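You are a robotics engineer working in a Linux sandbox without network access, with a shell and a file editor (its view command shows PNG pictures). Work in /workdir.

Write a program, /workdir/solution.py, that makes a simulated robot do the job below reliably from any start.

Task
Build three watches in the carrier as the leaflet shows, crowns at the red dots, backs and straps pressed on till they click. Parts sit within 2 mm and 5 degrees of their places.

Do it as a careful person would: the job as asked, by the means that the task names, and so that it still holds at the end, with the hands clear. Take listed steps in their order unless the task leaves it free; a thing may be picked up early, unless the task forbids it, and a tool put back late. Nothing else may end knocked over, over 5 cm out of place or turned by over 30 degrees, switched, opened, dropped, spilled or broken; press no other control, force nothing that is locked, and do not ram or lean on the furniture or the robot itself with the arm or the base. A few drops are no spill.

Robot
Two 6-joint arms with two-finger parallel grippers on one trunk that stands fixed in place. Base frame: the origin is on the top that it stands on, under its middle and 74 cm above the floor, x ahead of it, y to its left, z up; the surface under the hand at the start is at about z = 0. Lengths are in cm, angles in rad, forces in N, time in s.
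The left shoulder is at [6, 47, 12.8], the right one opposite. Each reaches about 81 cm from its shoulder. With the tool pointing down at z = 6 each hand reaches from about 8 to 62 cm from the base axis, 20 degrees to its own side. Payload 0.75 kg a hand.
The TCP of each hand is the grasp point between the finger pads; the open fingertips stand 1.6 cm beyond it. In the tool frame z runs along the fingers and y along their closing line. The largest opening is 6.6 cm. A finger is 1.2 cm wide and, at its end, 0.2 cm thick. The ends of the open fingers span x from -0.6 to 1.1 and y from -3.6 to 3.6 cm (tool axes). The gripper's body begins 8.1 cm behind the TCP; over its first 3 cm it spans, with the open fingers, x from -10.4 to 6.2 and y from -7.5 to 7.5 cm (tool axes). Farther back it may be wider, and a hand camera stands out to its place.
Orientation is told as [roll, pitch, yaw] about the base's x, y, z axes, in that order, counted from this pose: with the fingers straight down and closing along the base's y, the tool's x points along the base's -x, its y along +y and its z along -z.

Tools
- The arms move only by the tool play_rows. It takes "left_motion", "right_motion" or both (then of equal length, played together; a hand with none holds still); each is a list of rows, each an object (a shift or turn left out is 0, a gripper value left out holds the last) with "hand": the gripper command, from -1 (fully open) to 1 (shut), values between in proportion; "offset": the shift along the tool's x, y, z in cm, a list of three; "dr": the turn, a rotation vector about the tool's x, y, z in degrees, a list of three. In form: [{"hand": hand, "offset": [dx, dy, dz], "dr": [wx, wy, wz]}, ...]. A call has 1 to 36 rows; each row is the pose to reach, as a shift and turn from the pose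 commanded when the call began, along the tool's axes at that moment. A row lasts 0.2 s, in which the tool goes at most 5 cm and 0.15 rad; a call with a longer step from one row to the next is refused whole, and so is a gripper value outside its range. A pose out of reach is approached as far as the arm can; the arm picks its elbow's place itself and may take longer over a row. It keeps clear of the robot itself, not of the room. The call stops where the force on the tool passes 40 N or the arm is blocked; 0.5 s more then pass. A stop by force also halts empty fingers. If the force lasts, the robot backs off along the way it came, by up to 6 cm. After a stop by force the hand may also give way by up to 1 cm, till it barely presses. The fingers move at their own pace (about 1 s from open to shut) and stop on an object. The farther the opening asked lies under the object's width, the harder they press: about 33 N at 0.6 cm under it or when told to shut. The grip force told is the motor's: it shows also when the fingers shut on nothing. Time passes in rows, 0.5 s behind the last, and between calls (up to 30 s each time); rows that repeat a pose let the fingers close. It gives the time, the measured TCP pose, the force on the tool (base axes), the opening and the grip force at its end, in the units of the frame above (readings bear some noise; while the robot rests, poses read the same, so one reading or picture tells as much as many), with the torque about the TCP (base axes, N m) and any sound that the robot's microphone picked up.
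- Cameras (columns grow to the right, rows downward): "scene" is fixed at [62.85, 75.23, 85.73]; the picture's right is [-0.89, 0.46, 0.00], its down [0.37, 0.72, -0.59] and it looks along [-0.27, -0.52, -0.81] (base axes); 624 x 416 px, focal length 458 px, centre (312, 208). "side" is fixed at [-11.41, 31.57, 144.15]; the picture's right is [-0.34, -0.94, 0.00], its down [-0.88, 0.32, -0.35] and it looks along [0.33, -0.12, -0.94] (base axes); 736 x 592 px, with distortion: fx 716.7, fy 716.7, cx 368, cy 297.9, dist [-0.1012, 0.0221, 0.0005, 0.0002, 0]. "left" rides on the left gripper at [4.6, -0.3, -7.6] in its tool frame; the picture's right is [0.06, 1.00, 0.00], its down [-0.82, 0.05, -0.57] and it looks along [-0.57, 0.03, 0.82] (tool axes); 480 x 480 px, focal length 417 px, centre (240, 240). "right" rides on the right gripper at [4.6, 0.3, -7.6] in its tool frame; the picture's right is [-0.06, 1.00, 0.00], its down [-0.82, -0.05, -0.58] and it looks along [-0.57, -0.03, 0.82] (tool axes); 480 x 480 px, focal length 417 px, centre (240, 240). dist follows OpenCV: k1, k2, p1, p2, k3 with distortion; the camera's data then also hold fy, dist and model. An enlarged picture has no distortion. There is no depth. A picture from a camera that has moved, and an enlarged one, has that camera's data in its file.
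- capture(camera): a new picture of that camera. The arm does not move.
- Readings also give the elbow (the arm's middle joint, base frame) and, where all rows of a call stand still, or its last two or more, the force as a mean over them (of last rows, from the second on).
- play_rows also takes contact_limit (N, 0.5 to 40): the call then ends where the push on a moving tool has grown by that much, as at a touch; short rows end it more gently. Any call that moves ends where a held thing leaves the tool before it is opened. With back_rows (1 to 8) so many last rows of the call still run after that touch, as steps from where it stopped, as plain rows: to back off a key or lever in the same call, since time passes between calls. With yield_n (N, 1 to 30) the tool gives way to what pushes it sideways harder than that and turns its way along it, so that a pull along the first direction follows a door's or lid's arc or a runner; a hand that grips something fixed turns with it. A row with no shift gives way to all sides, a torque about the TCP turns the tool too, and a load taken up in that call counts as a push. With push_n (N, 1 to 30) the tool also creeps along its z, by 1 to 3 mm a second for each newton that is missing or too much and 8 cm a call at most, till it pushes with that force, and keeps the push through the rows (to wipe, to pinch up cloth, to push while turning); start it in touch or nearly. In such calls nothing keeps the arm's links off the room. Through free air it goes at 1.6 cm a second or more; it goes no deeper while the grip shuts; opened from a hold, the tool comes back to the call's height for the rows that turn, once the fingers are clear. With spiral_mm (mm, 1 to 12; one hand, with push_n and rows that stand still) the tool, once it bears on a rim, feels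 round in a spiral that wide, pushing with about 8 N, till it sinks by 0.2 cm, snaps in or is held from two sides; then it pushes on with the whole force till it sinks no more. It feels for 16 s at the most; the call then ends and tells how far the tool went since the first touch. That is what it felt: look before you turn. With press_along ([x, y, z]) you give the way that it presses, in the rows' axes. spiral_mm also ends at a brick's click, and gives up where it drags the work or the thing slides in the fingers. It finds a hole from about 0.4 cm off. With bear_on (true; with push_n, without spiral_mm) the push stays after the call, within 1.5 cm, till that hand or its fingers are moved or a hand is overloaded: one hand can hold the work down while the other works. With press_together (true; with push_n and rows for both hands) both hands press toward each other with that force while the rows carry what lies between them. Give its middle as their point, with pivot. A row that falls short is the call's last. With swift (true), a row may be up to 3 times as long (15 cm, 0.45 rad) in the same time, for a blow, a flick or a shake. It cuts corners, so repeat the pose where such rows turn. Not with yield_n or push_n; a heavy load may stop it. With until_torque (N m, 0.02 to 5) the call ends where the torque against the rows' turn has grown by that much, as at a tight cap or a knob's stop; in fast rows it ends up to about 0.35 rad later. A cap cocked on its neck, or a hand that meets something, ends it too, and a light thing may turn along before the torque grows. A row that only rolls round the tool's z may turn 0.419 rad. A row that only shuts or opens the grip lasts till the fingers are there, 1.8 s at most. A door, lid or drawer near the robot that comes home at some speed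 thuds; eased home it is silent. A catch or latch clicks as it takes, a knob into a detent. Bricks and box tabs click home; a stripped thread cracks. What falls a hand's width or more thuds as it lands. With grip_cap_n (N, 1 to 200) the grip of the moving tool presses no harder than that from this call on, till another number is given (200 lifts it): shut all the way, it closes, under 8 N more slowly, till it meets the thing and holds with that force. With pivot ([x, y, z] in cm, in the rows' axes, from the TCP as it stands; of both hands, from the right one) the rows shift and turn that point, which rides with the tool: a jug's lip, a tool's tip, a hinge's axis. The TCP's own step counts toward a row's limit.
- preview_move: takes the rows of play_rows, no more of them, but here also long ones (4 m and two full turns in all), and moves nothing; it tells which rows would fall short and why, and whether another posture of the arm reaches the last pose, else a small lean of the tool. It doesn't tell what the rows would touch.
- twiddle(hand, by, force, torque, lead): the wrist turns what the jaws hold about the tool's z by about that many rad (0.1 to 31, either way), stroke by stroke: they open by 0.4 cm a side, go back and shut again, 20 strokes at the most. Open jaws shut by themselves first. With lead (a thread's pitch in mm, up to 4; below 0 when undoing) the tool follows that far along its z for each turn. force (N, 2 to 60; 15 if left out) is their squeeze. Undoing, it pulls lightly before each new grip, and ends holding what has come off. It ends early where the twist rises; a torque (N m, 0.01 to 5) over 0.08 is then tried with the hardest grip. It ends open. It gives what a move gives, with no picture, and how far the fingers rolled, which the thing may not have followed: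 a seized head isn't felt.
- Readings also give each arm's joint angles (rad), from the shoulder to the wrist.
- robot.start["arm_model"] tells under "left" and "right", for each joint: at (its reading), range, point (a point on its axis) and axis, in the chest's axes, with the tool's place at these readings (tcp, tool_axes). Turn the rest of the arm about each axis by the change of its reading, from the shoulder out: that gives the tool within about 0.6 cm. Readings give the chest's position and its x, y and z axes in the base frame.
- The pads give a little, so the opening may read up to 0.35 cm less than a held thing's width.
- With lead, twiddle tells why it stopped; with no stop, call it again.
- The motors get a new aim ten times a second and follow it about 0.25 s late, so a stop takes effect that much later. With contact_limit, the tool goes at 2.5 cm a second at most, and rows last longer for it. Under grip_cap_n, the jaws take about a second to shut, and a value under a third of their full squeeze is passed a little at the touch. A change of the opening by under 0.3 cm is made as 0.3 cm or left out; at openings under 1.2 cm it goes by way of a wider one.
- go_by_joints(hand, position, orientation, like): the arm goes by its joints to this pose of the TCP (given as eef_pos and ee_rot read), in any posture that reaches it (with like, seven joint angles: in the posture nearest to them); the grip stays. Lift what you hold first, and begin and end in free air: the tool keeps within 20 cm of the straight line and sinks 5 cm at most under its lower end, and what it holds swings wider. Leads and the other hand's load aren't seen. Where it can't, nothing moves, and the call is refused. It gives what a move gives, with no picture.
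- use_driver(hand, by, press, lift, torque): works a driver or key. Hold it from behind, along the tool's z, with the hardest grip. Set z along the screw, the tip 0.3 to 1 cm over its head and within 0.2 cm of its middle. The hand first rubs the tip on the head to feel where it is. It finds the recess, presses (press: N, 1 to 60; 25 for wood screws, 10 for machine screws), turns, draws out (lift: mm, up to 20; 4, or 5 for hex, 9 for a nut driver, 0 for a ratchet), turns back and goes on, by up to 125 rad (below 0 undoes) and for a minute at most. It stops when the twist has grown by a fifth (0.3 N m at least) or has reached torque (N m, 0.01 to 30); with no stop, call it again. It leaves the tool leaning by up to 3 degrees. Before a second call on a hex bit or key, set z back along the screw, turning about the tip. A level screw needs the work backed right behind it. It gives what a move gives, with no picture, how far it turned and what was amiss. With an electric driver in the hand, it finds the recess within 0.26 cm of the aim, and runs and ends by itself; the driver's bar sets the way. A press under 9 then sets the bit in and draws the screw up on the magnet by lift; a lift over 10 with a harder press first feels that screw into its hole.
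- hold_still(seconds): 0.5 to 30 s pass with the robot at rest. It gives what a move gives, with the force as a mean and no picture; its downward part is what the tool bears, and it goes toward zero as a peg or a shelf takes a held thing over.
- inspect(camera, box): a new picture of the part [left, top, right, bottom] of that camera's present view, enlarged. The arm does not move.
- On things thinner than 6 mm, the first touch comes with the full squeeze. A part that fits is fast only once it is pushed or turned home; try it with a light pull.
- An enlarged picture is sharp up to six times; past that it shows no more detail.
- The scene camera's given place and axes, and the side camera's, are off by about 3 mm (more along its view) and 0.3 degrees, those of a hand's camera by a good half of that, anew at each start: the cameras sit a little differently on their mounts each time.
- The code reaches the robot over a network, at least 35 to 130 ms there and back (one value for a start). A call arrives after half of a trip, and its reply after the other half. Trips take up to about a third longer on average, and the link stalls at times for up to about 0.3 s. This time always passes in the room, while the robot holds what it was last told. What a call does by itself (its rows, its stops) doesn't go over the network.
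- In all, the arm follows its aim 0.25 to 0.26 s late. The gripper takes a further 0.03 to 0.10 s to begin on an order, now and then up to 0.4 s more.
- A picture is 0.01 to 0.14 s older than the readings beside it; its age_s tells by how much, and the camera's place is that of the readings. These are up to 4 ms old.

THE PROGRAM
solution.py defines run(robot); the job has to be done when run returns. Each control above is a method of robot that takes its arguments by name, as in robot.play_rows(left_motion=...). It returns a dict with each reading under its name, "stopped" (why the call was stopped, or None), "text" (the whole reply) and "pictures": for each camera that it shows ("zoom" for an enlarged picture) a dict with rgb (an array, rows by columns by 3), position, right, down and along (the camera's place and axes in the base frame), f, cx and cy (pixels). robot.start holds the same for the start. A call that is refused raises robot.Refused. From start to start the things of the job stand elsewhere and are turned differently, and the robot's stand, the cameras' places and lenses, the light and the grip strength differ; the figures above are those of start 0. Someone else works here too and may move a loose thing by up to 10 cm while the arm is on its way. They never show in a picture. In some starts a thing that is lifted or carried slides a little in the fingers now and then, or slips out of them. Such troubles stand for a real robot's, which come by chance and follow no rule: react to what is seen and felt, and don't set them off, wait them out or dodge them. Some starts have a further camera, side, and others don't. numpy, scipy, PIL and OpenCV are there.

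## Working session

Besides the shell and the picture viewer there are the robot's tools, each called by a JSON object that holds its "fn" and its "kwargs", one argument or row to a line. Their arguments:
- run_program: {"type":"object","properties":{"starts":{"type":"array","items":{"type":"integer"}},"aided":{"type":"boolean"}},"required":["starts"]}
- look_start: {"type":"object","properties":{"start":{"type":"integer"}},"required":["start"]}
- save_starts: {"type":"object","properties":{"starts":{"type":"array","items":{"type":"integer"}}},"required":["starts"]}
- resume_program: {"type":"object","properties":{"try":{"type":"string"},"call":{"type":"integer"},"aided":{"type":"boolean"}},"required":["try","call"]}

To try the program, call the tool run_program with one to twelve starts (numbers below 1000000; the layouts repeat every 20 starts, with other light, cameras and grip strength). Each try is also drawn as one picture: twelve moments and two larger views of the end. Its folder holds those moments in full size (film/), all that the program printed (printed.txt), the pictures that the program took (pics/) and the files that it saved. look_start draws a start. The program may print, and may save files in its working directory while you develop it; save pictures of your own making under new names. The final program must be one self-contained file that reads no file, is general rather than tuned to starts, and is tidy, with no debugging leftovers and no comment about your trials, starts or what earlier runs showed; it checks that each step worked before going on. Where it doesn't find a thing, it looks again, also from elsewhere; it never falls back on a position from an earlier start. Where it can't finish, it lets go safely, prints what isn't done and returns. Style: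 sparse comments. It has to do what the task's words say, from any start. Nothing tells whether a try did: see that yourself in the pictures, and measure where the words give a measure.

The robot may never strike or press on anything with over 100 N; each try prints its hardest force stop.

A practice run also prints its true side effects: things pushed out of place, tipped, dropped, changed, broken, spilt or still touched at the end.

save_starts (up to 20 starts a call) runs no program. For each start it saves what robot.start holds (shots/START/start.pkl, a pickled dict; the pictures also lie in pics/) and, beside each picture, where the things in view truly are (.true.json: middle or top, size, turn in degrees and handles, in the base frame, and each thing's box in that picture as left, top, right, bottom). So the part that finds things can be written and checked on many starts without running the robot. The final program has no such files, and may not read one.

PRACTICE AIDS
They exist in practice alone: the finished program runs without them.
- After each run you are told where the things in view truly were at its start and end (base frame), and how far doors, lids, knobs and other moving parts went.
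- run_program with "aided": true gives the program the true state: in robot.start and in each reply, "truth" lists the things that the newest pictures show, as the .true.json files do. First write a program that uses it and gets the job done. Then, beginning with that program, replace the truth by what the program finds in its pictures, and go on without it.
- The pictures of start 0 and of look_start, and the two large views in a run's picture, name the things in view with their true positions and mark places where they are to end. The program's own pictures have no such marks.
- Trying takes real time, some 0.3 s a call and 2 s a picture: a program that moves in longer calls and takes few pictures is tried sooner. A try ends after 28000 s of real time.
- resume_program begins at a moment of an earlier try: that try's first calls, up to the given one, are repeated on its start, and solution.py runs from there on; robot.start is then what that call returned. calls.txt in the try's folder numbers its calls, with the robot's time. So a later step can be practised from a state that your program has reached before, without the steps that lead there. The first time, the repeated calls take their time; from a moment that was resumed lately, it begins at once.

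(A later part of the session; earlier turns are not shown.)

```bash
cd /workdir && cat src/c_search.py src/c_stray.py
```

```text
# ---------------------------------------------------------------- finding things in a picture

GRAIN = 4.0
SLANT = np.radians(33)
SIGNS = {'nest': ('gold', 'round'), 'case': ('flex', 'screen'), 'board': ('pcb', 'black'), 'cell': ('tape', 'foil'),
         'back': ('green', 'lens')}


def tints_of(kind):
    return (None,) if kind.startswith(('board', 'cell')) else TINTS


@lru_cache(None)
def bounds(kind):
    corners = shape_of(kind, tints_of(kind)[-1]).corners()
    return np.array([corners.min(0), corners.max(0)])


@lru_cache(None)
def pattern(kind, yaw):
    """The materials that a map of the ground shows round a thing's middle; -1 where it is not."""
    half = int(norm(np.ptp(bounds(kind), axis=0)) / 2 * GRAIN) + 4
    k = np.arange(-2 * half - 0.5, 2 * half + 1) / (2 * GRAIN)
    grid = np.stack(np.meshgrid(k, k, [0.0], indexing='ij'), -1).reshape(-1, 3)
    along = np.array([np.sin(SLANT), 0, -np.cos(SLANT)])
    pic = Picture({'rgb': np.zeros((1, 1, 3)), 'f': 1e3, 'cx': 0, 'cy': 0, 'position': -100 * along,
                   'right': [0, 1, 0], 'down': np.cross(along, [0, 1, 0]), 'along': along})
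    M = inv(pic.told) @ flat(yaw=yaw) @ pose(-bounds(kind).mean(0))
    uv = pic.project(apply(inv(pic.told), grid))
    _, material, _, owner = cast(pic, [(shape_of(kind, tints_of(kind)[-1]), M)], uv, 'mat')
    return np.where(owner < 0, -1, material).reshape(len(k), len(k))


def ground_map(pic, z):
    """The picture laid flat at height z, with the hidden parts filled in smoothly, and the map's pose."""
    height = pic.eye[2, 3] - z
    corner = flat(*pic.eye[:2, 3], z, np.arctan2(pic.eye[1, 2], pic.eye[0, 2])) @ pose((-1, -0.95 * height, 0))
    grid = np.stack(np.meshgrid(np.arange(0, 1.75 * height, 1 / GRAIN), np.arange(0, 1.9 * height, 1 / GRAIN), [0.0],
                                indexing='ij'), -1)[:, :, 0]
    uv = pic.project(apply(inv(pic.eye) @ corner, grid))
    seen = pic.inside(uv) & (cast(pic, pic.blocked, uv.reshape(-1, 2), 'mat')[3] < 0).reshape(uv.shape[:2])
    seen = cv2.erode(seen.astype(np.float32), np.ones((3, 3)))[..., None]
    image = pic.sample(uv, round(float(np.clip(0.3 * pic.f / (1.3 * height * GRAIN), 0.7, 2.5)), 1)) * seen
    fill = cv2.GaussianBlur(image, (0, 0), 6) / (cv2.GaussianBlur(seen, (0, 0), 6)[..., None] + 1e-4)
    return image + fill * (1 - seen), seen[..., 0], corner


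def candidates(pic, kind, ground, z, heading, most=7):
    """The tints and poses at which the colours of a thing standing at height z correlate best with the picture."""
    image, seen, corner = ground_map(pic, z + bounds(kind)[:, 2].mean())
    planes = [np.ascontiguousarray(image[..., c]) - 128 for c in range(3)]
    square = sum(p * p for p in planes)
    count = 60 if np.ptp(bounds(kind)[:, 1]) > 8 else 30
    yaws = [yaw for yaw in np.arange(count) * 2 * np.pi / count
            if heading is None or abs(wrap(yaw + yaw_of(corner) - heading)) < 0.9]
    scores = []
    for yaw in yaws:
        material = pattern(kind, yaw)
        size = (len(material) // 2,) * 2
        weight = cv2.dilate((material >= 0).astype(np.float32), disc_kernel(4))
        weight = cv2.resize(weight, size, interpolation=cv2.INTER_AREA)
        weight /= weight.sum()
        variance = cv2.filter2D(square, -1, weight) - sum(cv2.filter2D(p, -1, weight) ** 2 for p in planes)
        spread = np.sqrt(np.maximum(variance, 0) + 60) / (cv2.filter2D(seen, -1, weight) ** 2 + 1e-3)
        for tint in tints_of(kind):
            colours = np.vstack([COLOURS, PAINT[ground]]).astype(np.float32)
            colours[MATERIALS.index('pink')] = PAINT[tint or 'pink']
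            wanted = cv2.resize(colours[material], size, interpolation=cv2.INTER_AREA)
            wanted -= (wanted * weight[..., None]).sum((0, 1))
            wanted *= weight[..., None] / np.sqrt((wanted ** 2 * weight[..., None]).sum())
            scores.append(sum(cv2.filter2D(p, -1, wanted[..., c]) for c, p in enumerate(planes)) / spread)
    scores = np.array(scores)
    best = scores.max(0)
    peaks = np.argwhere((best == cv2.dilate(best, disc_kernel(6))) & (best > 0.3))
    for i, j in sorted(peaks, key=lambda at: -best[at[0], at[1]])[:most]:
        yaw, tint = divmod(scores[:, i, j].argmax(), len(tints_of(kind)))
        yield tints_of(kind)[tint], corner @ flat(i / GRAIN, j / GRAIN, 0, yaws[yaw])


def disc_kernel(r):
    return cv2.getStructuringElement(cv2.MORPH_ELLIPSE, (2 * r + 1, 2 * r + 1))


class Likeness:
    """Compares the picture with scene[0]: the part of it in view, the median colour on each material and round it,
    and how much of the picture's variance these colours explain."""

    def __init__(self, pic, scene):
        shape, M = scene[0]
        Y = apply(M, shape.corners())
        box, margin = pic.project(Y), 0.6 * pic.f / max(Y[:, 2].mean(), 5)
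        low, high = np.clip([box.min(0) - margin, box.max(0) + margin], -pic.size, 2 * pic.size)
        pitch = max(0.7, np.sqrt(np.prod(high - low) / 6000))
        uv = np.stack(np.meshgrid(*(np.arange(a, b + pitch, pitch) for a, b in zip(low, high))), -1)
        _, material, _, owner = cast(pic, scene[:1], uv.reshape(-1, 2), 'mat')
        material, own = material.reshape(uv.shape[:2]), owner.reshape(uv.shape[:2]) == 0
        clear = (cast(pic, scene, uv.reshape(-1, 2), 'mat')[3] <= 0).reshape(own.shape) & pic.inside(uv)
        near = (cv2.dilate(own.astype(np.uint8), disc_kernel(int(margin / pitch) + 1)) > 0) & clear
        self.shown = (own & clear).sum() / max(own.sum(), 1)
        rgb = pic.sample(uv)
        parts = {name: near & own & (material == k) for k, name in enumerate(MATERIALS)}
        parts['round'] = near & ~own
        self.colours = {name: np.median(rgb[at], 0) for name, at in parts.items() if at.sum() > 3}
        self.rosy = {name: np.percentile(rgb[parts[name]] @ [0.5, -1, 0.5], 70) for name in self.colours}
        self.match = 0.0
        if len(self.colours) > 1:
            drawn = rgb.copy()
            for name, colour in self.colours.items():
                drawn[parts[name]] = colour
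            drawn = cv2.GaussianBlur(drawn, (0, 0), 1.0 / pitch)
            self.match = 1 - ((drawn - rgb)[near] ** 2).sum() / (rgb[near].var(0).sum() * near.sum() + 1)

    def tint(self, name):
        if name not in self.colours or 'round' not in self.colours:
            return None
        if self.rosy[name] > 17:
            return 'pink'
        return 'white' if self.colours[name].sum() > 1.15 * self.colours['round'].sum() else 'black'

    def signed(self, kind):
        """Whether the thing's telltale colour is there."""
        a, b = SIGNS[kind]
        if a not in self.colours or b not in self.colours:
            return False
        seen, wanted = self.colours[a] - self.colours[b], np.subtract(PAINT[a], PAINT.get(b, 0))
        seen, wanted = seen - seen.mean(), unit(wanted - wanted.mean())
        return seen @ wanted > max(14, 0.8 * norm(seen))


def strap_length_fits(pic, kind, M, colours, tint):
    """Whether the strap's colour runs the whole length of this kind of strap, and no farther."""
    def off(y):
        at = np.stack(np.meshgrid([-0.7, -0.45, 0.45, 0.7], y + np.linspace(-0.4, 0.4, 5), [0.6]), -1).reshape(-1, 3)
        return np.mean(norm(pic.sample(pic.project(apply(M, at))) - colours[tint], axis=1))
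    inside, beyond = ((0.7, 3, 5, 7, 9, 10.8), (-1.6, 13)) if kind == 'holed' else ((-0.7, -2.5, -4, -5.5), (1.2, -8.6))
    worst, least = max(map(off, inside)), min(map(off, beyond))
    if DEBUG: DEBUG.note = '%.0f %.0f' % (worst, least)
    return least > max(1.2 * worst, 27)


def detect(pic, kind, ground, z, heading=None):
    """The things of a kind that the picture shows in full, each as (tint, pose, match); heading is about their yaw."""
    found = []
    middle = pose(bounds(kind).mean(0))

    def attempt(tint, at):
        f = fit(pic, shape_of(kind, tint), inv(pic.eye) @ at @ inv(middle), [1, 1, 1, 0.05, 0.05, 0.15],
                pic.blocked, ground, slide=0.9 * pic.f / norm((at - pic.eye)[:3, 3]), reach=5.5)
        return f, Likeness(pic, [(shape_of(kind, tint), f.M)] + pic.blocked)

    for tint, at in candidates(pic, kind, ground, z, heading):
        if any(norm((T @ middle - at)[:2, 3]) < 2 for _, T, _ in found):
            continue
        flips = (0, np.pi) if heading is None else (0,)
        f, like = max((attempt(tint, at @ flat(yaw=yaw)) for yaw in flips), key=lambda pair: pair[1].match)
        if tint and like.tint(tint) not in (tint, None):
            tint = like.tint(tint)
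            f, like = attempt(tint, pic.eye @ f.M @ middle)
        T = pic.eye @ f.M
        ok = (like.shown > 0.85 and like.match > 0.3 and f.share > (0.5 if kind in ('board', 'case') else 0.73) and abs(T[2, 3] - z) < 5 and T[2, 2] > 0.95
              and like.tint(tint) == tint
              and (like.signed(kind) if kind in SIGNS else strap_length_fits(pic, kind, f.M, like.colours, tint)))
        if DEBUG: DEBUG(kind, tint, ok, f, like, pic)
        if ok:
            found.append((tint, T, like.match))
    return found
DEBUG=None


# ---------------------------------------------------------------- finding a dropped thing

FINE = 6.0
BEARINGS = 16
# The ranges of log(red / green), log(blue / green) and log(brightness / that of the ground) on each material.
GREY, ANY = ((-0.1, 0.1), (-0.13, 0.16)), (-9, 9)
LOOKS = {'mat': ((-9, -0.25), (0.1, 9), ANY), 'plate': (*GREY, (-0.3, 0.2)), 'tray': (*GREY, (-0.3, 0.2)),
         'black': (*GREY, (-9, -0.3)), 'lens': (*GREY, (-9, -0.3)), 'white': (*GREY, (0.15, 9)),
         'pink': ((0.22, 0.9), (0, 0.3), ANY), 'pcb': ((0.18, 9), (-0.3, 0.3), (-9, 0.45)), 'dot': ((0.8, 9), ANY, ANY),
         'gold': ((0.08, 0.3), (-0.7, -0.22), ANY), 'tape': ((0.05, 0.45), (-9, -0.75), ANY),
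         'flex': ((0.15, 9), (-9, -0.5), ANY), 'green': ((-9, -0.3), (-9, -0.1), ANY)}
RANGES = np.array([LOOKS.get(name, (*GREY, ANY)) for name in MATERIALS], np.float32)


class Evidence:
    """How strongly the colours at a grid of pixels speak for a material, and against what is known to be there."""

    def __init__(self, pic, uv):
        def trace(scene, at):
            return [a.reshape(at.shape[:2]) for a in cast(pic, scene, at.reshape(-1, 2), 'mat')[1::2]]

        coarse = np.stack(np.meshgrid(*(np.arange(2.0, n, 4) for n in pic.size)), -1)
        light = pic.sample(coarse, 1.2).mean(-1)
        ground = cv2.medianBlur(np.where(trace(pic.blocked, coarse)[1] < 0, light, np.median(light)).astype(np.uint8), 39)
        ground = cv2.remap(ground, (uv / 4).astype(np.float32), None, cv2.INTER_LINEAR, borderMode=cv2.BORDER_REPLICATE)
        r, g, b = np.moveaxis(pic.sample(uv) + 6, -1, 0)
        self.colour = np.log(np.stack([r / g, b / g, (r + g + b) / 3 / (ground + 6.0)], -1))
        self.known, owner = trace(pic.known + pic.blocked, uv)
        self.seen = pic.inside(uv) & (self.known != FINGER)
        self.explained = np.maximum(self.suits(self.known), self.suits(TRAY) * (owner < 0))

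    def suits(self, material):
        off = np.maximum(RANGES[material, :, 0] - self.colour, 0) + np.maximum(self.colour - RANGES[material, :, 1], 0)
        return np.exp(-0.5 * ((off / [0.06, 0.06, 0.12]) ** 2).sum(-1))

    def of(self, material):
        return self.seen * (self.suits(material) * (1.6 - 0.8 * self.explained) - 0.6)


def shares(material):
    """A weight for each sample of a thing's materials, by which the small ones count too."""
    weight = np.bincount(material)[material] ** -0.5
    return weight / weight.sum()


@lru_cache(None)
def top_view(kind, tint):
    """A thing as seen from above, round its middle: its marks, with the way across them and their sort of edge,
    and samples of its faces, with their materials."""
    pic = Picture({'rgb': np.zeros((400, 400, 3)), 'f': 1e3, 'cx': 200, 'cy': 200, 'position': (0, 0, 50),
                   'right': (1, 0, 0), 'down': (0, -1, 0), 'along': (0, 0, -1)})
    middle = bounds(kind).mean(0)
    scene = [(shape_of(kind, tint), inv(pic.told) @ pose(-middle))]
    marks = Marks(pic, scene, 'plate')
    pick = np.arange(0, len(marks.X), len(marks.X) // 130 + 1)
    sign = np.where(marks.change[:, :1] < 0, -1, 1)
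    sorts, sort = np.unique(np.round(2 * marks.change * sign)[pick] + 0.0, axis=0, return_inverse=True)
    uv = np.random.default_rng(0).permutation(np.mgrid[60:340:2, 60:340:2].reshape(2, -1).T.astype(float))
    depth, material, _, owner = cast(pic, scene, uv, 'mat')
    groups = [np.flatnonzero((material == k) & (owner == 0)) for k in range(OTHER)]
    scale = 70 / sum(len(group) ** 0.5 for group in groups)
    faces = np.concatenate([group[:int(np.ceil(scale * len(group) ** 0.5))] for group in groups])
    return ((marks.X - middle)[pick], raised(marks.across * [1, -1] * sign, 0)[pick], sort.ravel(), unit(sorts),
            apply(pic.told, pic.rays(uv[faces]) * depth[faces, None]), material[faces])


@lru_cache(None)
def attitudes(kind):
    """The turns in which a thing may come to lie."""
    size = np.ptp(bounds(kind), axis=0)
    steepest = np.minimum(0.65, 2.6 / size[1::-1])
    tilts = [(0, 0, 0)] + [(*(share * steepest * [np.cos(a), np.sin(a)]), 0)
                           for share, count in ((0.55, 6), (1, 8)) for a in np.arange(count) * 2 * np.pi / count]
    count = 4 * int(3 + 2 * size.max())
    return np.array([turn([0, 0, yaw]) @ turn(tilt) for yaw in np.arange(count) * 2 * np.pi / count for tilt in tilts])


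def edge_maps(pic, uv, evidence, sorts):
    """For each sort of edge and each bearing, how clearly the pixels uv show such an edge nearby that is new."""
    old = cv2.morphologyEx(evidence.known.astype(np.uint8), cv2.MORPH_GRADIENT, disc_kernel(1)) > 0
    weight = cv2.erode(evidence.seen.astype(np.uint8), np.ones((5, 5))) * np.where(old, 50, 100)
    slopes = np.stack(np.gradient(pic.sample(uv, 1.2), axis=(0, 1)), 2)
    maps = []
    for change in sorts:
        slope = slopes @ change
        steep = norm(slope, axis=-1)
        clear = weight * np.tanh(steep / 14) * (steep / (norm(slopes, axis=(2, 3)) + 1))
        maps.append([cv2.dilate((clear * np.maximum(unit(slope) @ [np.cos(a), np.sin(a)], 0) ** 6).astype(np.int16),
                                disc_kernel(1)) for a in np.arange(BEARINGS) * 2 * np.pi / BEARINGS])
    return maps


def likely_poses(pic, kind, tint, xy, reach, most=6):
    """The poses of a thing's middle, within reach of xy, at which its edges and colours match the picture best."""
    X, across, sort, sorts, faces, material = top_view(kind, tint)
    rim, span = int(1.6 * FINE * norm(X, axis=1).max()) + 2, int(2 * reach * FINE)
    middle = np.array([*xy, 1.4])
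    corner = pose(middle - np.array([1, 1, 0]) * (rim + span / 2) / FINE)
    k = np.arange(span + 2 * rim) / FINE
    uv = pic.project(apply(inv(pic.eye) @ corner, np.stack(np.meshgrid(k, k, [0.0], indexing='ij'), -1)[:, :, 0]))
    evidence = Evidence(pic, uv)
    edges = edge_maps(pic, uv, evidence, sorts)
    colours = {m: (100 * len(X) / len(faces) * evidence.of(m)).astype(np.int16) for m in set(material)}
    for m in colours:
        if (material == m).sum() < 10:
            colours[m] = cv2.dilate(colours[m], disc_kernel(1))
    ray = middle - pic.eye[:3, 3]
    onto = np.c_[np.eye(2), -ray[:2] / ray[2]]
    best, which = np.zeros((span, span), np.int16), np.zeros((span, span), int)
    for index, R in enumerate(attitudes(kind)):
        at = np.clip(np.round(np.vstack([X, faces]) @ (onto @ R).T * FINE).astype(int) + rim, 0, 2 * rim)
        way = across[:, :2] @ inv((onto @ R)[:, :2])
        bearing = np.round(np.arctan2(way[:, 1], way[:, 0]) / (2 * np.pi) * BEARINGS).astype(int)
        maps = [edges[s][b] for s, b in zip(sort, bearing)] + [colours[m] for m in material]
        score = np.full_like(best, -40 * len(X) * (1 - R[2, 2]))
        for (i, j), values in zip(at.tolist(), maps):
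            score += values[i:i + span, j:j + span]
        np.copyto(which, index, where=score > best)
        np.maximum(best, score, out=best)
    peaks = np.argwhere((best == cv2.dilate(best, disc_kernel(3))) & (best > max(35 * len(X), 0.6 * best.max())))
    for i, j in sorted(peaks, key=lambda at: -best[at[0], at[1]])[:most]:
        yield corner @ pose(((i + rim) / FINE, (j + rim) / FINE, 0), attitudes(kind)[which[i, j]])


def colour_match(pic, scene):
    """The mean evidence for scene[0] in the picture, and the part of it in view."""
    shape, M = scene[0]
    box = np.clip(pic.project(apply(M, shape.corners())), -pic.size, 2 * pic.size)
    pitch = max(1.0, np.sqrt(np.prod(np.ptp(box, axis=0)) / 5000))
    uv = np.stack(np.meshgrid(*(np.arange(a, b + pitch, pitch) for a, b in zip(box.min(0), box.max(0)))), -1)
    material, owner = (a.reshape(uv.shape[:2]) for a in cast(pic, scene[:1], uv.reshape(-1, 2), 'mat')[1::2])
    evidence = Evidence(pic, uv)
    own = (owner == 0) & (material != OTHER)
    seen = own & evidence.seen & (cast(pic, scene, uv.reshape(-1, 2), 'mat')[3] == 0).reshape(own.shape)
    return (shares(material[seen]) @ evidence.of(material)[seen], seen.sum() / own.sum()) if seen.any() else (0, 0)


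def strays(pic, kind, tint, xy, reach):
    """Where the picture may show a dropped thing, lying anyhow within reach of xy: (merit, pose), the best first."""
    shape, middle = shape_of(kind, tint), pose(bounds(kind).mean(0))
    found = []
    for at in likely_poses(pic, kind, tint, xy, reach):
        f = fit(pic, shape, inv(pic.eye) @ at @ inv(middle), [1, 1, 1, 0.2, 0.2, 0.2], pic.blocked, 'plate',
                0.3 * pic.f / norm((at - pic.eye)[:3, 3]), 5.5)
        match, shown = colour_match(pic, [(shape, f.M)])
        T = pic.eye @ f.M
        if shown > 0.6 and abs((T @ middle)[2, 3] - 1.5) < 3.5 and T[2, 2] > 0.5 and f.share > 0.35:
            found.append((f.share + match, T))
    return sorted(found, key=lambda pair: -pair[0])


def fit_pair(pics, kind, tint, T):
    """Fit a thing that lies about at T in two pictures at once: its merit and its pose."""
    shape, middle = shape_of(kind, tint), bounds(kind).mean(0)
    A, b = 0.001 * np.eye(3), 0.001 * apply(T, middle)
    for pic in pics:
        f = fit(pic, shape, inv(pic.eye) @ T, [0.3, 0.3, 0.3, 0.02, 0.02, 0.05], pic.blocked, 'plate', 14, 5.5)
        ray = unit(apply(pic.eye @ f.M, middle) - pic.eye[:3, 3])
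        A, b = A + np.eye(3) - np.outer(ray, ray), b + (np.eye(3) - np.outer(ray, ray)) @ pic.eye[:3, 3]
    T = first = pose(np.linalg.solve(A, b) - apply(T, middle)) @ T
    prior = np.diag(1 / np.array([1, 1, 1, 0.2, 0.2, 0.2]) ** 2)
    for reach in (8, 5.5, 4, 3, 2.5):
        scenes = [[(shape, inv(pic.eye) @ T)] + pic.known * (reach < 5) + pic.blocked for pic in pics]
        views = [(pic, Marks(pic, scene, 'plate')) for pic, scene in zip(pics, scenes)]
        if min(len(marks.X) for _, marks in views) < 8:
            return 0.0, T
        for pic, marks in views:
            marks.seek(pic, inv(pic.eye) @ T, reach)
        for _ in range(3):
            H, g = map(sum, zip(*(marks.pull(pic, inv(pic.eye) @ T, reach) for pic, marks in views)))
            T = T @ step_pose(np.linalg.solve(H + prior, g - prior @ step_of(inv(first) @ T)))
    match, shown = np.mean([colour_match(pic, scene) for pic, scene in zip(pics, scenes)], 0)
    if shown < 0.45 or T[2, 2] < 0.4 or not -1 < apply(T, middle)[2] < 4.8:
        return 0.0, T
    return match + np.mean([marks.result(T).share for _, marks in views]), T


def buckle_shows(pic, M):
    """Whether the picture shows the three bars of a buckle, for a strap at M."""
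    at = np.stack(np.meshgrid([-1.2, 0, 1.2], np.linspace(-8.7, -8.1, 5), np.linspace(-0.3, 0.3, 13), indexing='ij'), -1)
    X = np.stack([at[..., 0] + at[..., 2], at[..., 1], np.full(at.shape[:3], 0.48)], -1).reshape(15, 13, 3)
    return np.percentile(np.ptp(pic.sample(pic.project(apply(M, X))).mean(-1), axis=1), 25) > 22


def telltale(pic, kind, tint, T):
    """How clearly the picture shows at T the signs by which a thing is told to lie that way."""
    M = inv(pic.eye) @ T
    like = Likeness(pic, [(shape_of(kind, tint), M)] + pic.blocked)
    if kind == 'buckle':
        return 2 * buckle_shows(pic, M)
    if kind == 'holed':
        return tint in like.colours and strap_length_fits(pic, kind, M, like.colours, tint)
    return kind in SIGNS and like.signed(kind)
```

```bash
cd /workdir && cat src/d_kin.py src/e_arm.py final.py
```

```text
# ---------------------------------------------------------------- arms

JOINTS = [0, 1, 3, 4, 5, 6]
TIP = pose((0.25, 0, 1.6))


def read_pose(reply, side):
    return pose(reply[side + '_eef_pos'], Rotation.from_euler('xyz', reply[side + '_ee_rot']).as_matrix() @ DOWN)


def apart(A, B):
    """The shift and turn (base axes) that lead from pose A to pose B."""
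    return np.r_[B[:3, 3] - A[:3, 3], turn_of(B[:3, :3] @ A[:3, :3].T)]


class Chain:
    def __init__(self, start, side):
        model = start['arm_model'][side]
        chest = pose(start['chest position'], np.array(start['chest axes']).T)
        self.at = np.array(model['at'])[JOINTS]
        self.limits = np.array(model['range'])[JOINTS]
        self.points = apply(chest, np.array(model['point'])[JOINTS])
        self.axes = unit(np.array(model['axis'])[JOINTS]) @ chest[:3, :3].T
        u, _, vt = np.linalg.svd(np.array(model['tool_axes']).T)
        self.tool = chest @ pose(model['tcp'], u @ vt)
        self.shoulder = self.points[1]

    def forward(self, q):
        T, points, axes = np.eye(4), [], []
        for point, axis, R in zip(self.points, self.axes, turn(self.axes * (q - self.at)[:, None])):
            points.append(apply(T, point))
            axes.append(T[:3, :3] @ axis)
            T = T @ pose(point - R @ point, R)
        T = T @ self.tool
        return T, np.c_[np.cross(axes, T[:3, 3] - np.array(points)), axes].T

    def solve(self, goal, q):
        """The joint angles near q that give goal, or None."""
        q = np.array(q, float)
        scale = np.array([1, 1, 1, 20, 20, 20.0])
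        for _ in range(40):
            T, J = self.forward(q)
            miss, J = apart(T, goal) * scale, J * scale[:, None]
            if norm(miss) < 1e-4:
                return q
            dq = np.linalg.solve(J.T @ J + 0.05 * np.eye(6), J.T @ miss)
            q += dq * min(1, 0.4 / np.abs(dq).max())
        return None


OPEN = 6.6
STIFFNESS = np.array([215, 215, 215, 27, 27, 27.0])


class Trouble(Exception):
    """A step did not work."""


def lifted(T, height):
    return pose((0, 0, height)) @ T


def upright(x, y, z, yaw=0.0):
    return flat(x, y, z, yaw) @ pose(R=DOWN)


def leaning(hand, degrees):
    return hand @ pose(R=turn([0, -np.radians(degrees), 0]))


def heading_of(hand):
    return np.arctan2(-hand[0, 1], hand[1, 1])


class Arm:
    """One arm. Its hand pose is that of the point between the fingertips, levelled by what its camera has seen."""

    def __init__(self, robot, side, sounds):
        self.robot, self.side, self.sounds = robot, side, sounds
        self.sign = 1 if side == 'left' else -1
        self.chain = Chain(robot.start, side)
        self.levels, self.carriers, self.mounts = [], [], []
        self.trim = np.zeros((2, 6))
        self.sent = self.held = self.grasp = self.width = None
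        self.parked = False
        self.take(robot.start)
        self.socket = inv(Picture(robot.start['pictures'][side]).told) @ self.read
        self.mount = self.socket @ TIP

    def listen(self, reply):
        heard = ' '.join(re.findall('heard:.*', reply.get('text', '')))
        self.sounds.update(re.findall('snap|pop', heard.replace('click', 'snap')))
        return reply

    def take(self, reply):
        self.reply = self.listen(reply)
        self.opening, self.squeeze = reply[self.side + '_opening'], reply[self.side + '_grip_force']
        self.note(read_pose(reply, self.side), np.array(reply[self.side + '_joint angles'])[JOINTS])
        return reply

    def note(self, read, joints):
        q = self.chain.solve(read, joints)
        self.read, self.q = read, joints if q is None else q

    # The readings are off by a tilt that changes slowly from place to place.

    def level(self, at):
        if not self.levels:
            return np.eye(3)
        known = np.array(self.levels)
        weight = 1 / (((known[:, :2] - at[:2]) ** 2).sum(1) + 1) ** 2
        return turn([*(weight @ known[:, 2:] / weight.sum()), 0])

    def learn(self, pic, M):
        """Level the hand by a thing that lies flat, at M in the picture; gives the thing's pose."""
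        tip = self.read @ TIP
        up = (tip @ inv(self.mount) @ M)[:3, 2]
        self.levels = [k for k in self.levels if norm(k[:2] - tip[:2, 3]) > 5]
        self.levels.append(np.r_[tip[:2, 3], np.arcsin([up[1], -up[0]])])
        pic.eye = self.hand @ inv(self.mount)
        T = pic.eye @ M
        return flat(*T[:3, 3], yaw_of(T))

    @property
    def hand(self):
        tip = self.read @ TIP
        return pose(tip[:3, 3], self.level(tip[:3, 3]) @ tip[:3, :3])

    def reading_for(self, hand):
        return pose(hand[:3, 3], self.level(hand[:3, 3]).T @ hand[:3, :3]) @ inv(TIP)

    def carrier(self, near=None):
        """The carrier's pose as this arm saw it from the nearest place."""
        at = (self.hand if near is None else near)[:3, 3]
        return min(self.carriers, key=lambda k: norm(k[0] - at))[1]

    def note_carrier(self, T):
        at = self.hand[:3, 3]
        self.carriers = [k for k in self.carriers if norm(k[0] - at) > 5] + [(at, T)]

    def span(self, T):
        return norm((T[:3, 3] - self.chain.shoulder)[:2])

    def joints_for(self, hand):
        """The joint angles for a hand pose, with the wrist rolled the least from where it is; None if there are none."""
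        goal = self.reading_for(hand)
        out = goal[:3, 3] - self.chain.shoulder
        base = -self.sign * np.arctan2(out[1], out[0])
        bend = np.interp(self.span(goal), [15, 35, 50, 58], [0, 1, 2, 3])
        seed = [base, 0.4 * bend - 0.4, 2.5 - 0.6 * bend, 0, 1.0 + 0.2 * bend,
                wrap(base + self.sign * yaw_of(goal @ pose(R=DOWN)))]
        q = self.chain.solve(goal, seed)
        if q is None:
            return None
        q[5] = wrap(q[5])
        return q if (q > self.chain.limits[:, 0] + 0.03).all() and (q < self.chain.limits[:, 1] - 0.03).all() else None

    def friction(self, q):
        """How far each joint's aim must lead it to slide it down and to slide it up."""
        r = self.span(self.chain.forward(q)[0])
        down = [-2.5, np.interp(r, [20, 33, 45, 57], [-19, -33, -41, -51]), -14, -2, -4, -3]
        up = [3, np.interp(r, [20, 33, 45, 57], [3, -2, -5, -8]), 2, 3, 3, 3]
        return np.array([down, up]) * 1e-3 + self.trim

    def anchor(self):
        """Make the commanded pose a known one; the hand is in free air."""
        goal = lifted(self.read, 1.0)
        self.take(self.robot.go_by_joints(
            hand=self.side, position=goal[:3, 3].tolist(), like=list(self.reply[self.side + '_joint angles']),
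            orientation=Rotation.from_matrix(goal[:3, :3] @ DOWN).as_euler('xyz').tolist()))
        self.sent = goal

    def play(self, aims, opening=None, **options):
        """Play rows through the joint aims."""
        rows, last = [], self.sent
        for T in (self.chain.forward(q)[0] for q in aims):
            step = apart(last, T)
            count = int(max(norm(step[:3]) / 4.8, norm(step[3:]) / 0.145)) + 1
            for k in range(1, count + 1):
                rows.append(pose(last[:3, 3] + step[:3] * k / count, turn(step[3:] * k / count) @ last[:3, :3]))
            last = T
        for k in range(0, len(rows), 36):
            motion = [step_of(inv(self.sent) @ T) for T in rows[k:k + 36]]
            self.sent = rows[k:k + 36][-1]
            self.send(motion, opening, **options)
            if self.reply['stopped']:
                self.sent = None
                break
        return self.reply

    def send(self, steps, opening=None, **options):
        rows = [{'offset': [float(v) for v in s[:3]], 'dr': np.degrees(s[3:]).tolist()} for s in steps]
        if opening is not None:
            rows[0]['hand'] = float(np.clip(1 - opening / 3.3, -1, 1))
        return self.take(self.robot.play_rows(**{self.side + '_motion': rows}, **options))

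    def fingers(self, opening, **options):
        self.send([np.zeros(6)] * 2, opening, **options)

    def follow(self, path, opening=None):
        """Run through the joint angles of path, with the aims led against sag and friction."""
        path = np.vstack([self.q, path])
        lead = np.clip(np.diff(path, axis=0) / 3e-4, -1, 1)
        bands = np.array([self.friction(q) for q in path[1:]])
        aims = path[1:] + bands.mean(1) + lead * (bands[:, 1] - bands[:, 0]) / 2
        self.play([aims[0] - path[1] + path[0], *aims, aims[-1], path[-1] + bands[-1].mean(0)], opening)
        if self.sent is None:
            raise Trouble('the %s arm was stopped: %s' % (self.side, self.reply['stopped']))
        return lead[-1]

    def travel(self, goal, floor, opening=None):
        """Go up, across and down to the hand pose goal; floor gives the least height over a place."""
        end = self.joints_for(goal)
        if end is None:
            raise Trouble('the %s arm cannot reach %s' % (self.side, np.round(goal[:3, 3])))
        if self.sent is None:
            self.anchor()
        self.parked = False
        here, there = self.read[:3, 3], self.reading_for(goal)[:3, 3]
        start, shift = self.hand[:3, 3], goal[:3, 3] - self.hand[:3, 3]

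        def lack(s):
            return max(0, floor(start[:2] + s * shift[:2]) - start[2] - s * shift[2])

        up, down = lack(0), lack(1)
        count = int(max(norm(there - here) / 3.0, abs(end[5] - self.q[5]) / 0.1)) + 3
        across = (1 - np.cos(np.linspace(0, np.pi, count + 1)[1:])) / 4 + np.linspace(0, 0.5, count + 1)[1:]
        plan = [(0, up * s) for s in np.linspace(0, 1, int(np.ceil(up / 2.5)) + 1)[1:]]
        plan += [(s, lack(s)) for s in across]
        plan += [(1, down * s) for s in np.linspace(1, 0, int(np.ceil(down / 2)) + 1)[1:]]
        path, keep = [], min(self.span(self.read), self.span(goal), 22)
        for s, rise in plan:
            q = self.q + s * (end - self.q)
            T = pose(here + s * (there - here) + [0, 0, rise], self.chain.forward(q)[0][:3, :3])
            out = (T[:3, 3] - self.chain.shoulder) * [1, 1, 0]
            T[:3, 3] += unit(out) * max(0, keep - norm(out))
            found = self.chain.solve(T, q)
            path.append(np.clip(q if found is None else found, *(self.chain.limits + [0.02, -0.02]).T))
        self.follow(path, opening)
        if norm(self.hand[:3, 3] - goal[:3, 3]) > 2.5:
            self.sent = None
            raise Trouble('the %s arm fell short' % self.side)

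    def step(self, goal, learn=True):
        """One straight move to the hand pose goal. The elbow, which is coarse, is spared where a slight lean will do."""
        target = self.reading_for(goal)
        T, J = self.chain.forward(self.q)
        miss = apart(self.read @ TIP, target @ TIP)
        J[:3] += np.cross(J[3:].T, T[:3, :3] @ TIP[:3, 3]).T
        use, weight = [0, 1, 4, 5], np.array([1, 1, 1, 0.3, 0.3, 4])
        change = np.zeros(6)
        change[use] = np.linalg.lstsq(J[:, use] * weight[:, None], miss * weight, rcond=None)[0]
        if norm(miss[:3]) > 0.6 or norm((J @ change - miss)[3:]) > 0.016:
            q = self.chain.solve(target, self.q)
            if q is None:
                raise Trouble('the %s arm cannot reach' % self.side)
            change = q - self.q
        change *= np.abs(change) * np.maximum(norm(J[:3], axis=0), 3) > [0.02, 0.04, 0.02, 0.02, 0.02, 0.02]
        count = int(max(norm(miss[:3]) / 1.0, norm(miss[3:]) / 0.06)) + 1
        end = self.q + change
        lead = self.follow([self.q + change * k / count for k in range(1, count + 1)])
        if learn:
            short = np.clip(end - self.q, -0.005, 0.005)
            self.trim += short * np.where(np.outer([-1, 1], lead) > 0, 0.25, 0.06 * (lead != 0))
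            self.trim = np.clip(self.trim, -0.008, 0.008)

    def settle(self, goal, across=0.15, height=0.2, tries=3, learn=True):
        for k in range(tries + 1):
            miss = apart(self.hand, goal)
            if norm(miss[:2]) < across and abs(miss[2]) < height and norm(miss[3:]) < 0.02:
                return True
            if k < tries:
                self.step(goal, learn)
        return False

    def press(self, point, forces, sway=0.0):
        """Press straight down at a point of the hand, with each force in turn until it clicks.
        With sway, the wrist adds to the first force a sideways push that goes round."""
        T, J = self.chain.forward(self.q)
        J = J[:3] + np.cross(J[3:].T, T[:3, :3] @ apply(TIP, point)).T
        give = 0.01 * self.level(self.hand[:3, 3]) @ J / STIFFNESS
        band = self.friction(self.q)
        rest = self.q + band.mean(0)
        slide = rest + [0, np.ptp(band[:, 1]) / 2, 0, 0, 0, 0]
        angles = np.arange(16 if sway else 0) * np.pi / 4
        circle = sway * np.c_[np.cos(angles), np.sin(angles)] @ give[:2] * [1, 0, 0, 1, 1, 0]
        last = 0
        for force in forces:
            ramp = [slide - give[2] * f for f in (*np.arange(last, force, 3), force)]
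            self.play([*ramp, *(() if last else ramp[-1] + circle), ramp[-1], ramp[-1]])
            last = force
            if self.sounds['snap'] or self.sent is None or self.reply[self.side + '_contact_force'][2] > 36:
                break
        if self.sent is not None:
            self.play([rest - give[2] * last * s for s in (0.75, 0.5, 0.25, 0, 0)])

    def look(self):
        pic = Picture(self.listen(self.robot.capture(camera=self.side))['pictures'][self.side])
        self.note(pic.told @ self.socket, self.q)
        if len(self.mounts) < 3 and self.opening > 6.4:
            told = self.socket @ TIP
            found = max((fit(pic, finger_shape(OPEN), told @ pose((0, 0, z)), [0.3] * 3 + [0.003] * 3, slide=25,
                             reach=16, fingers=True) for z in (-0.3, 0.3)), key=lambda f: f.count)
            if found.share > 0.75:
                self.mounts.append(step_of(inv(told) @ found.M))
                self.mount = told @ step_pose(np.median(self.mounts, 0))
        pic.eye = self.hand @ inv(self.mount)
        pic.blocked = [(finger_shape(self.opening, 8), self.mount)]
        return pic

    def enlarge(self, pic, at, size):
        """An enlarged picture, size cm wide, round the point at of pic's camera."""
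        half = int(np.clip(size / 2 * pic.f / at[2], 42, 200))
        u, v = np.clip(np.round(pic.project(at)), half, pic.size - half).astype(int).tolist()
        reply = self.listen(self.robot.inspect(camera=self.side, box=[u - half, v - half, u + half, v + half]))
        zoom = Picture(reply['pictures']['zoom'])
        zoom.eye, zoom.blocked = pic.eye, pic.blocked
        return zoom


def run(robot):
    job = Job(robot)
    try:
        job.build()
    finally:
        job.finish()
```

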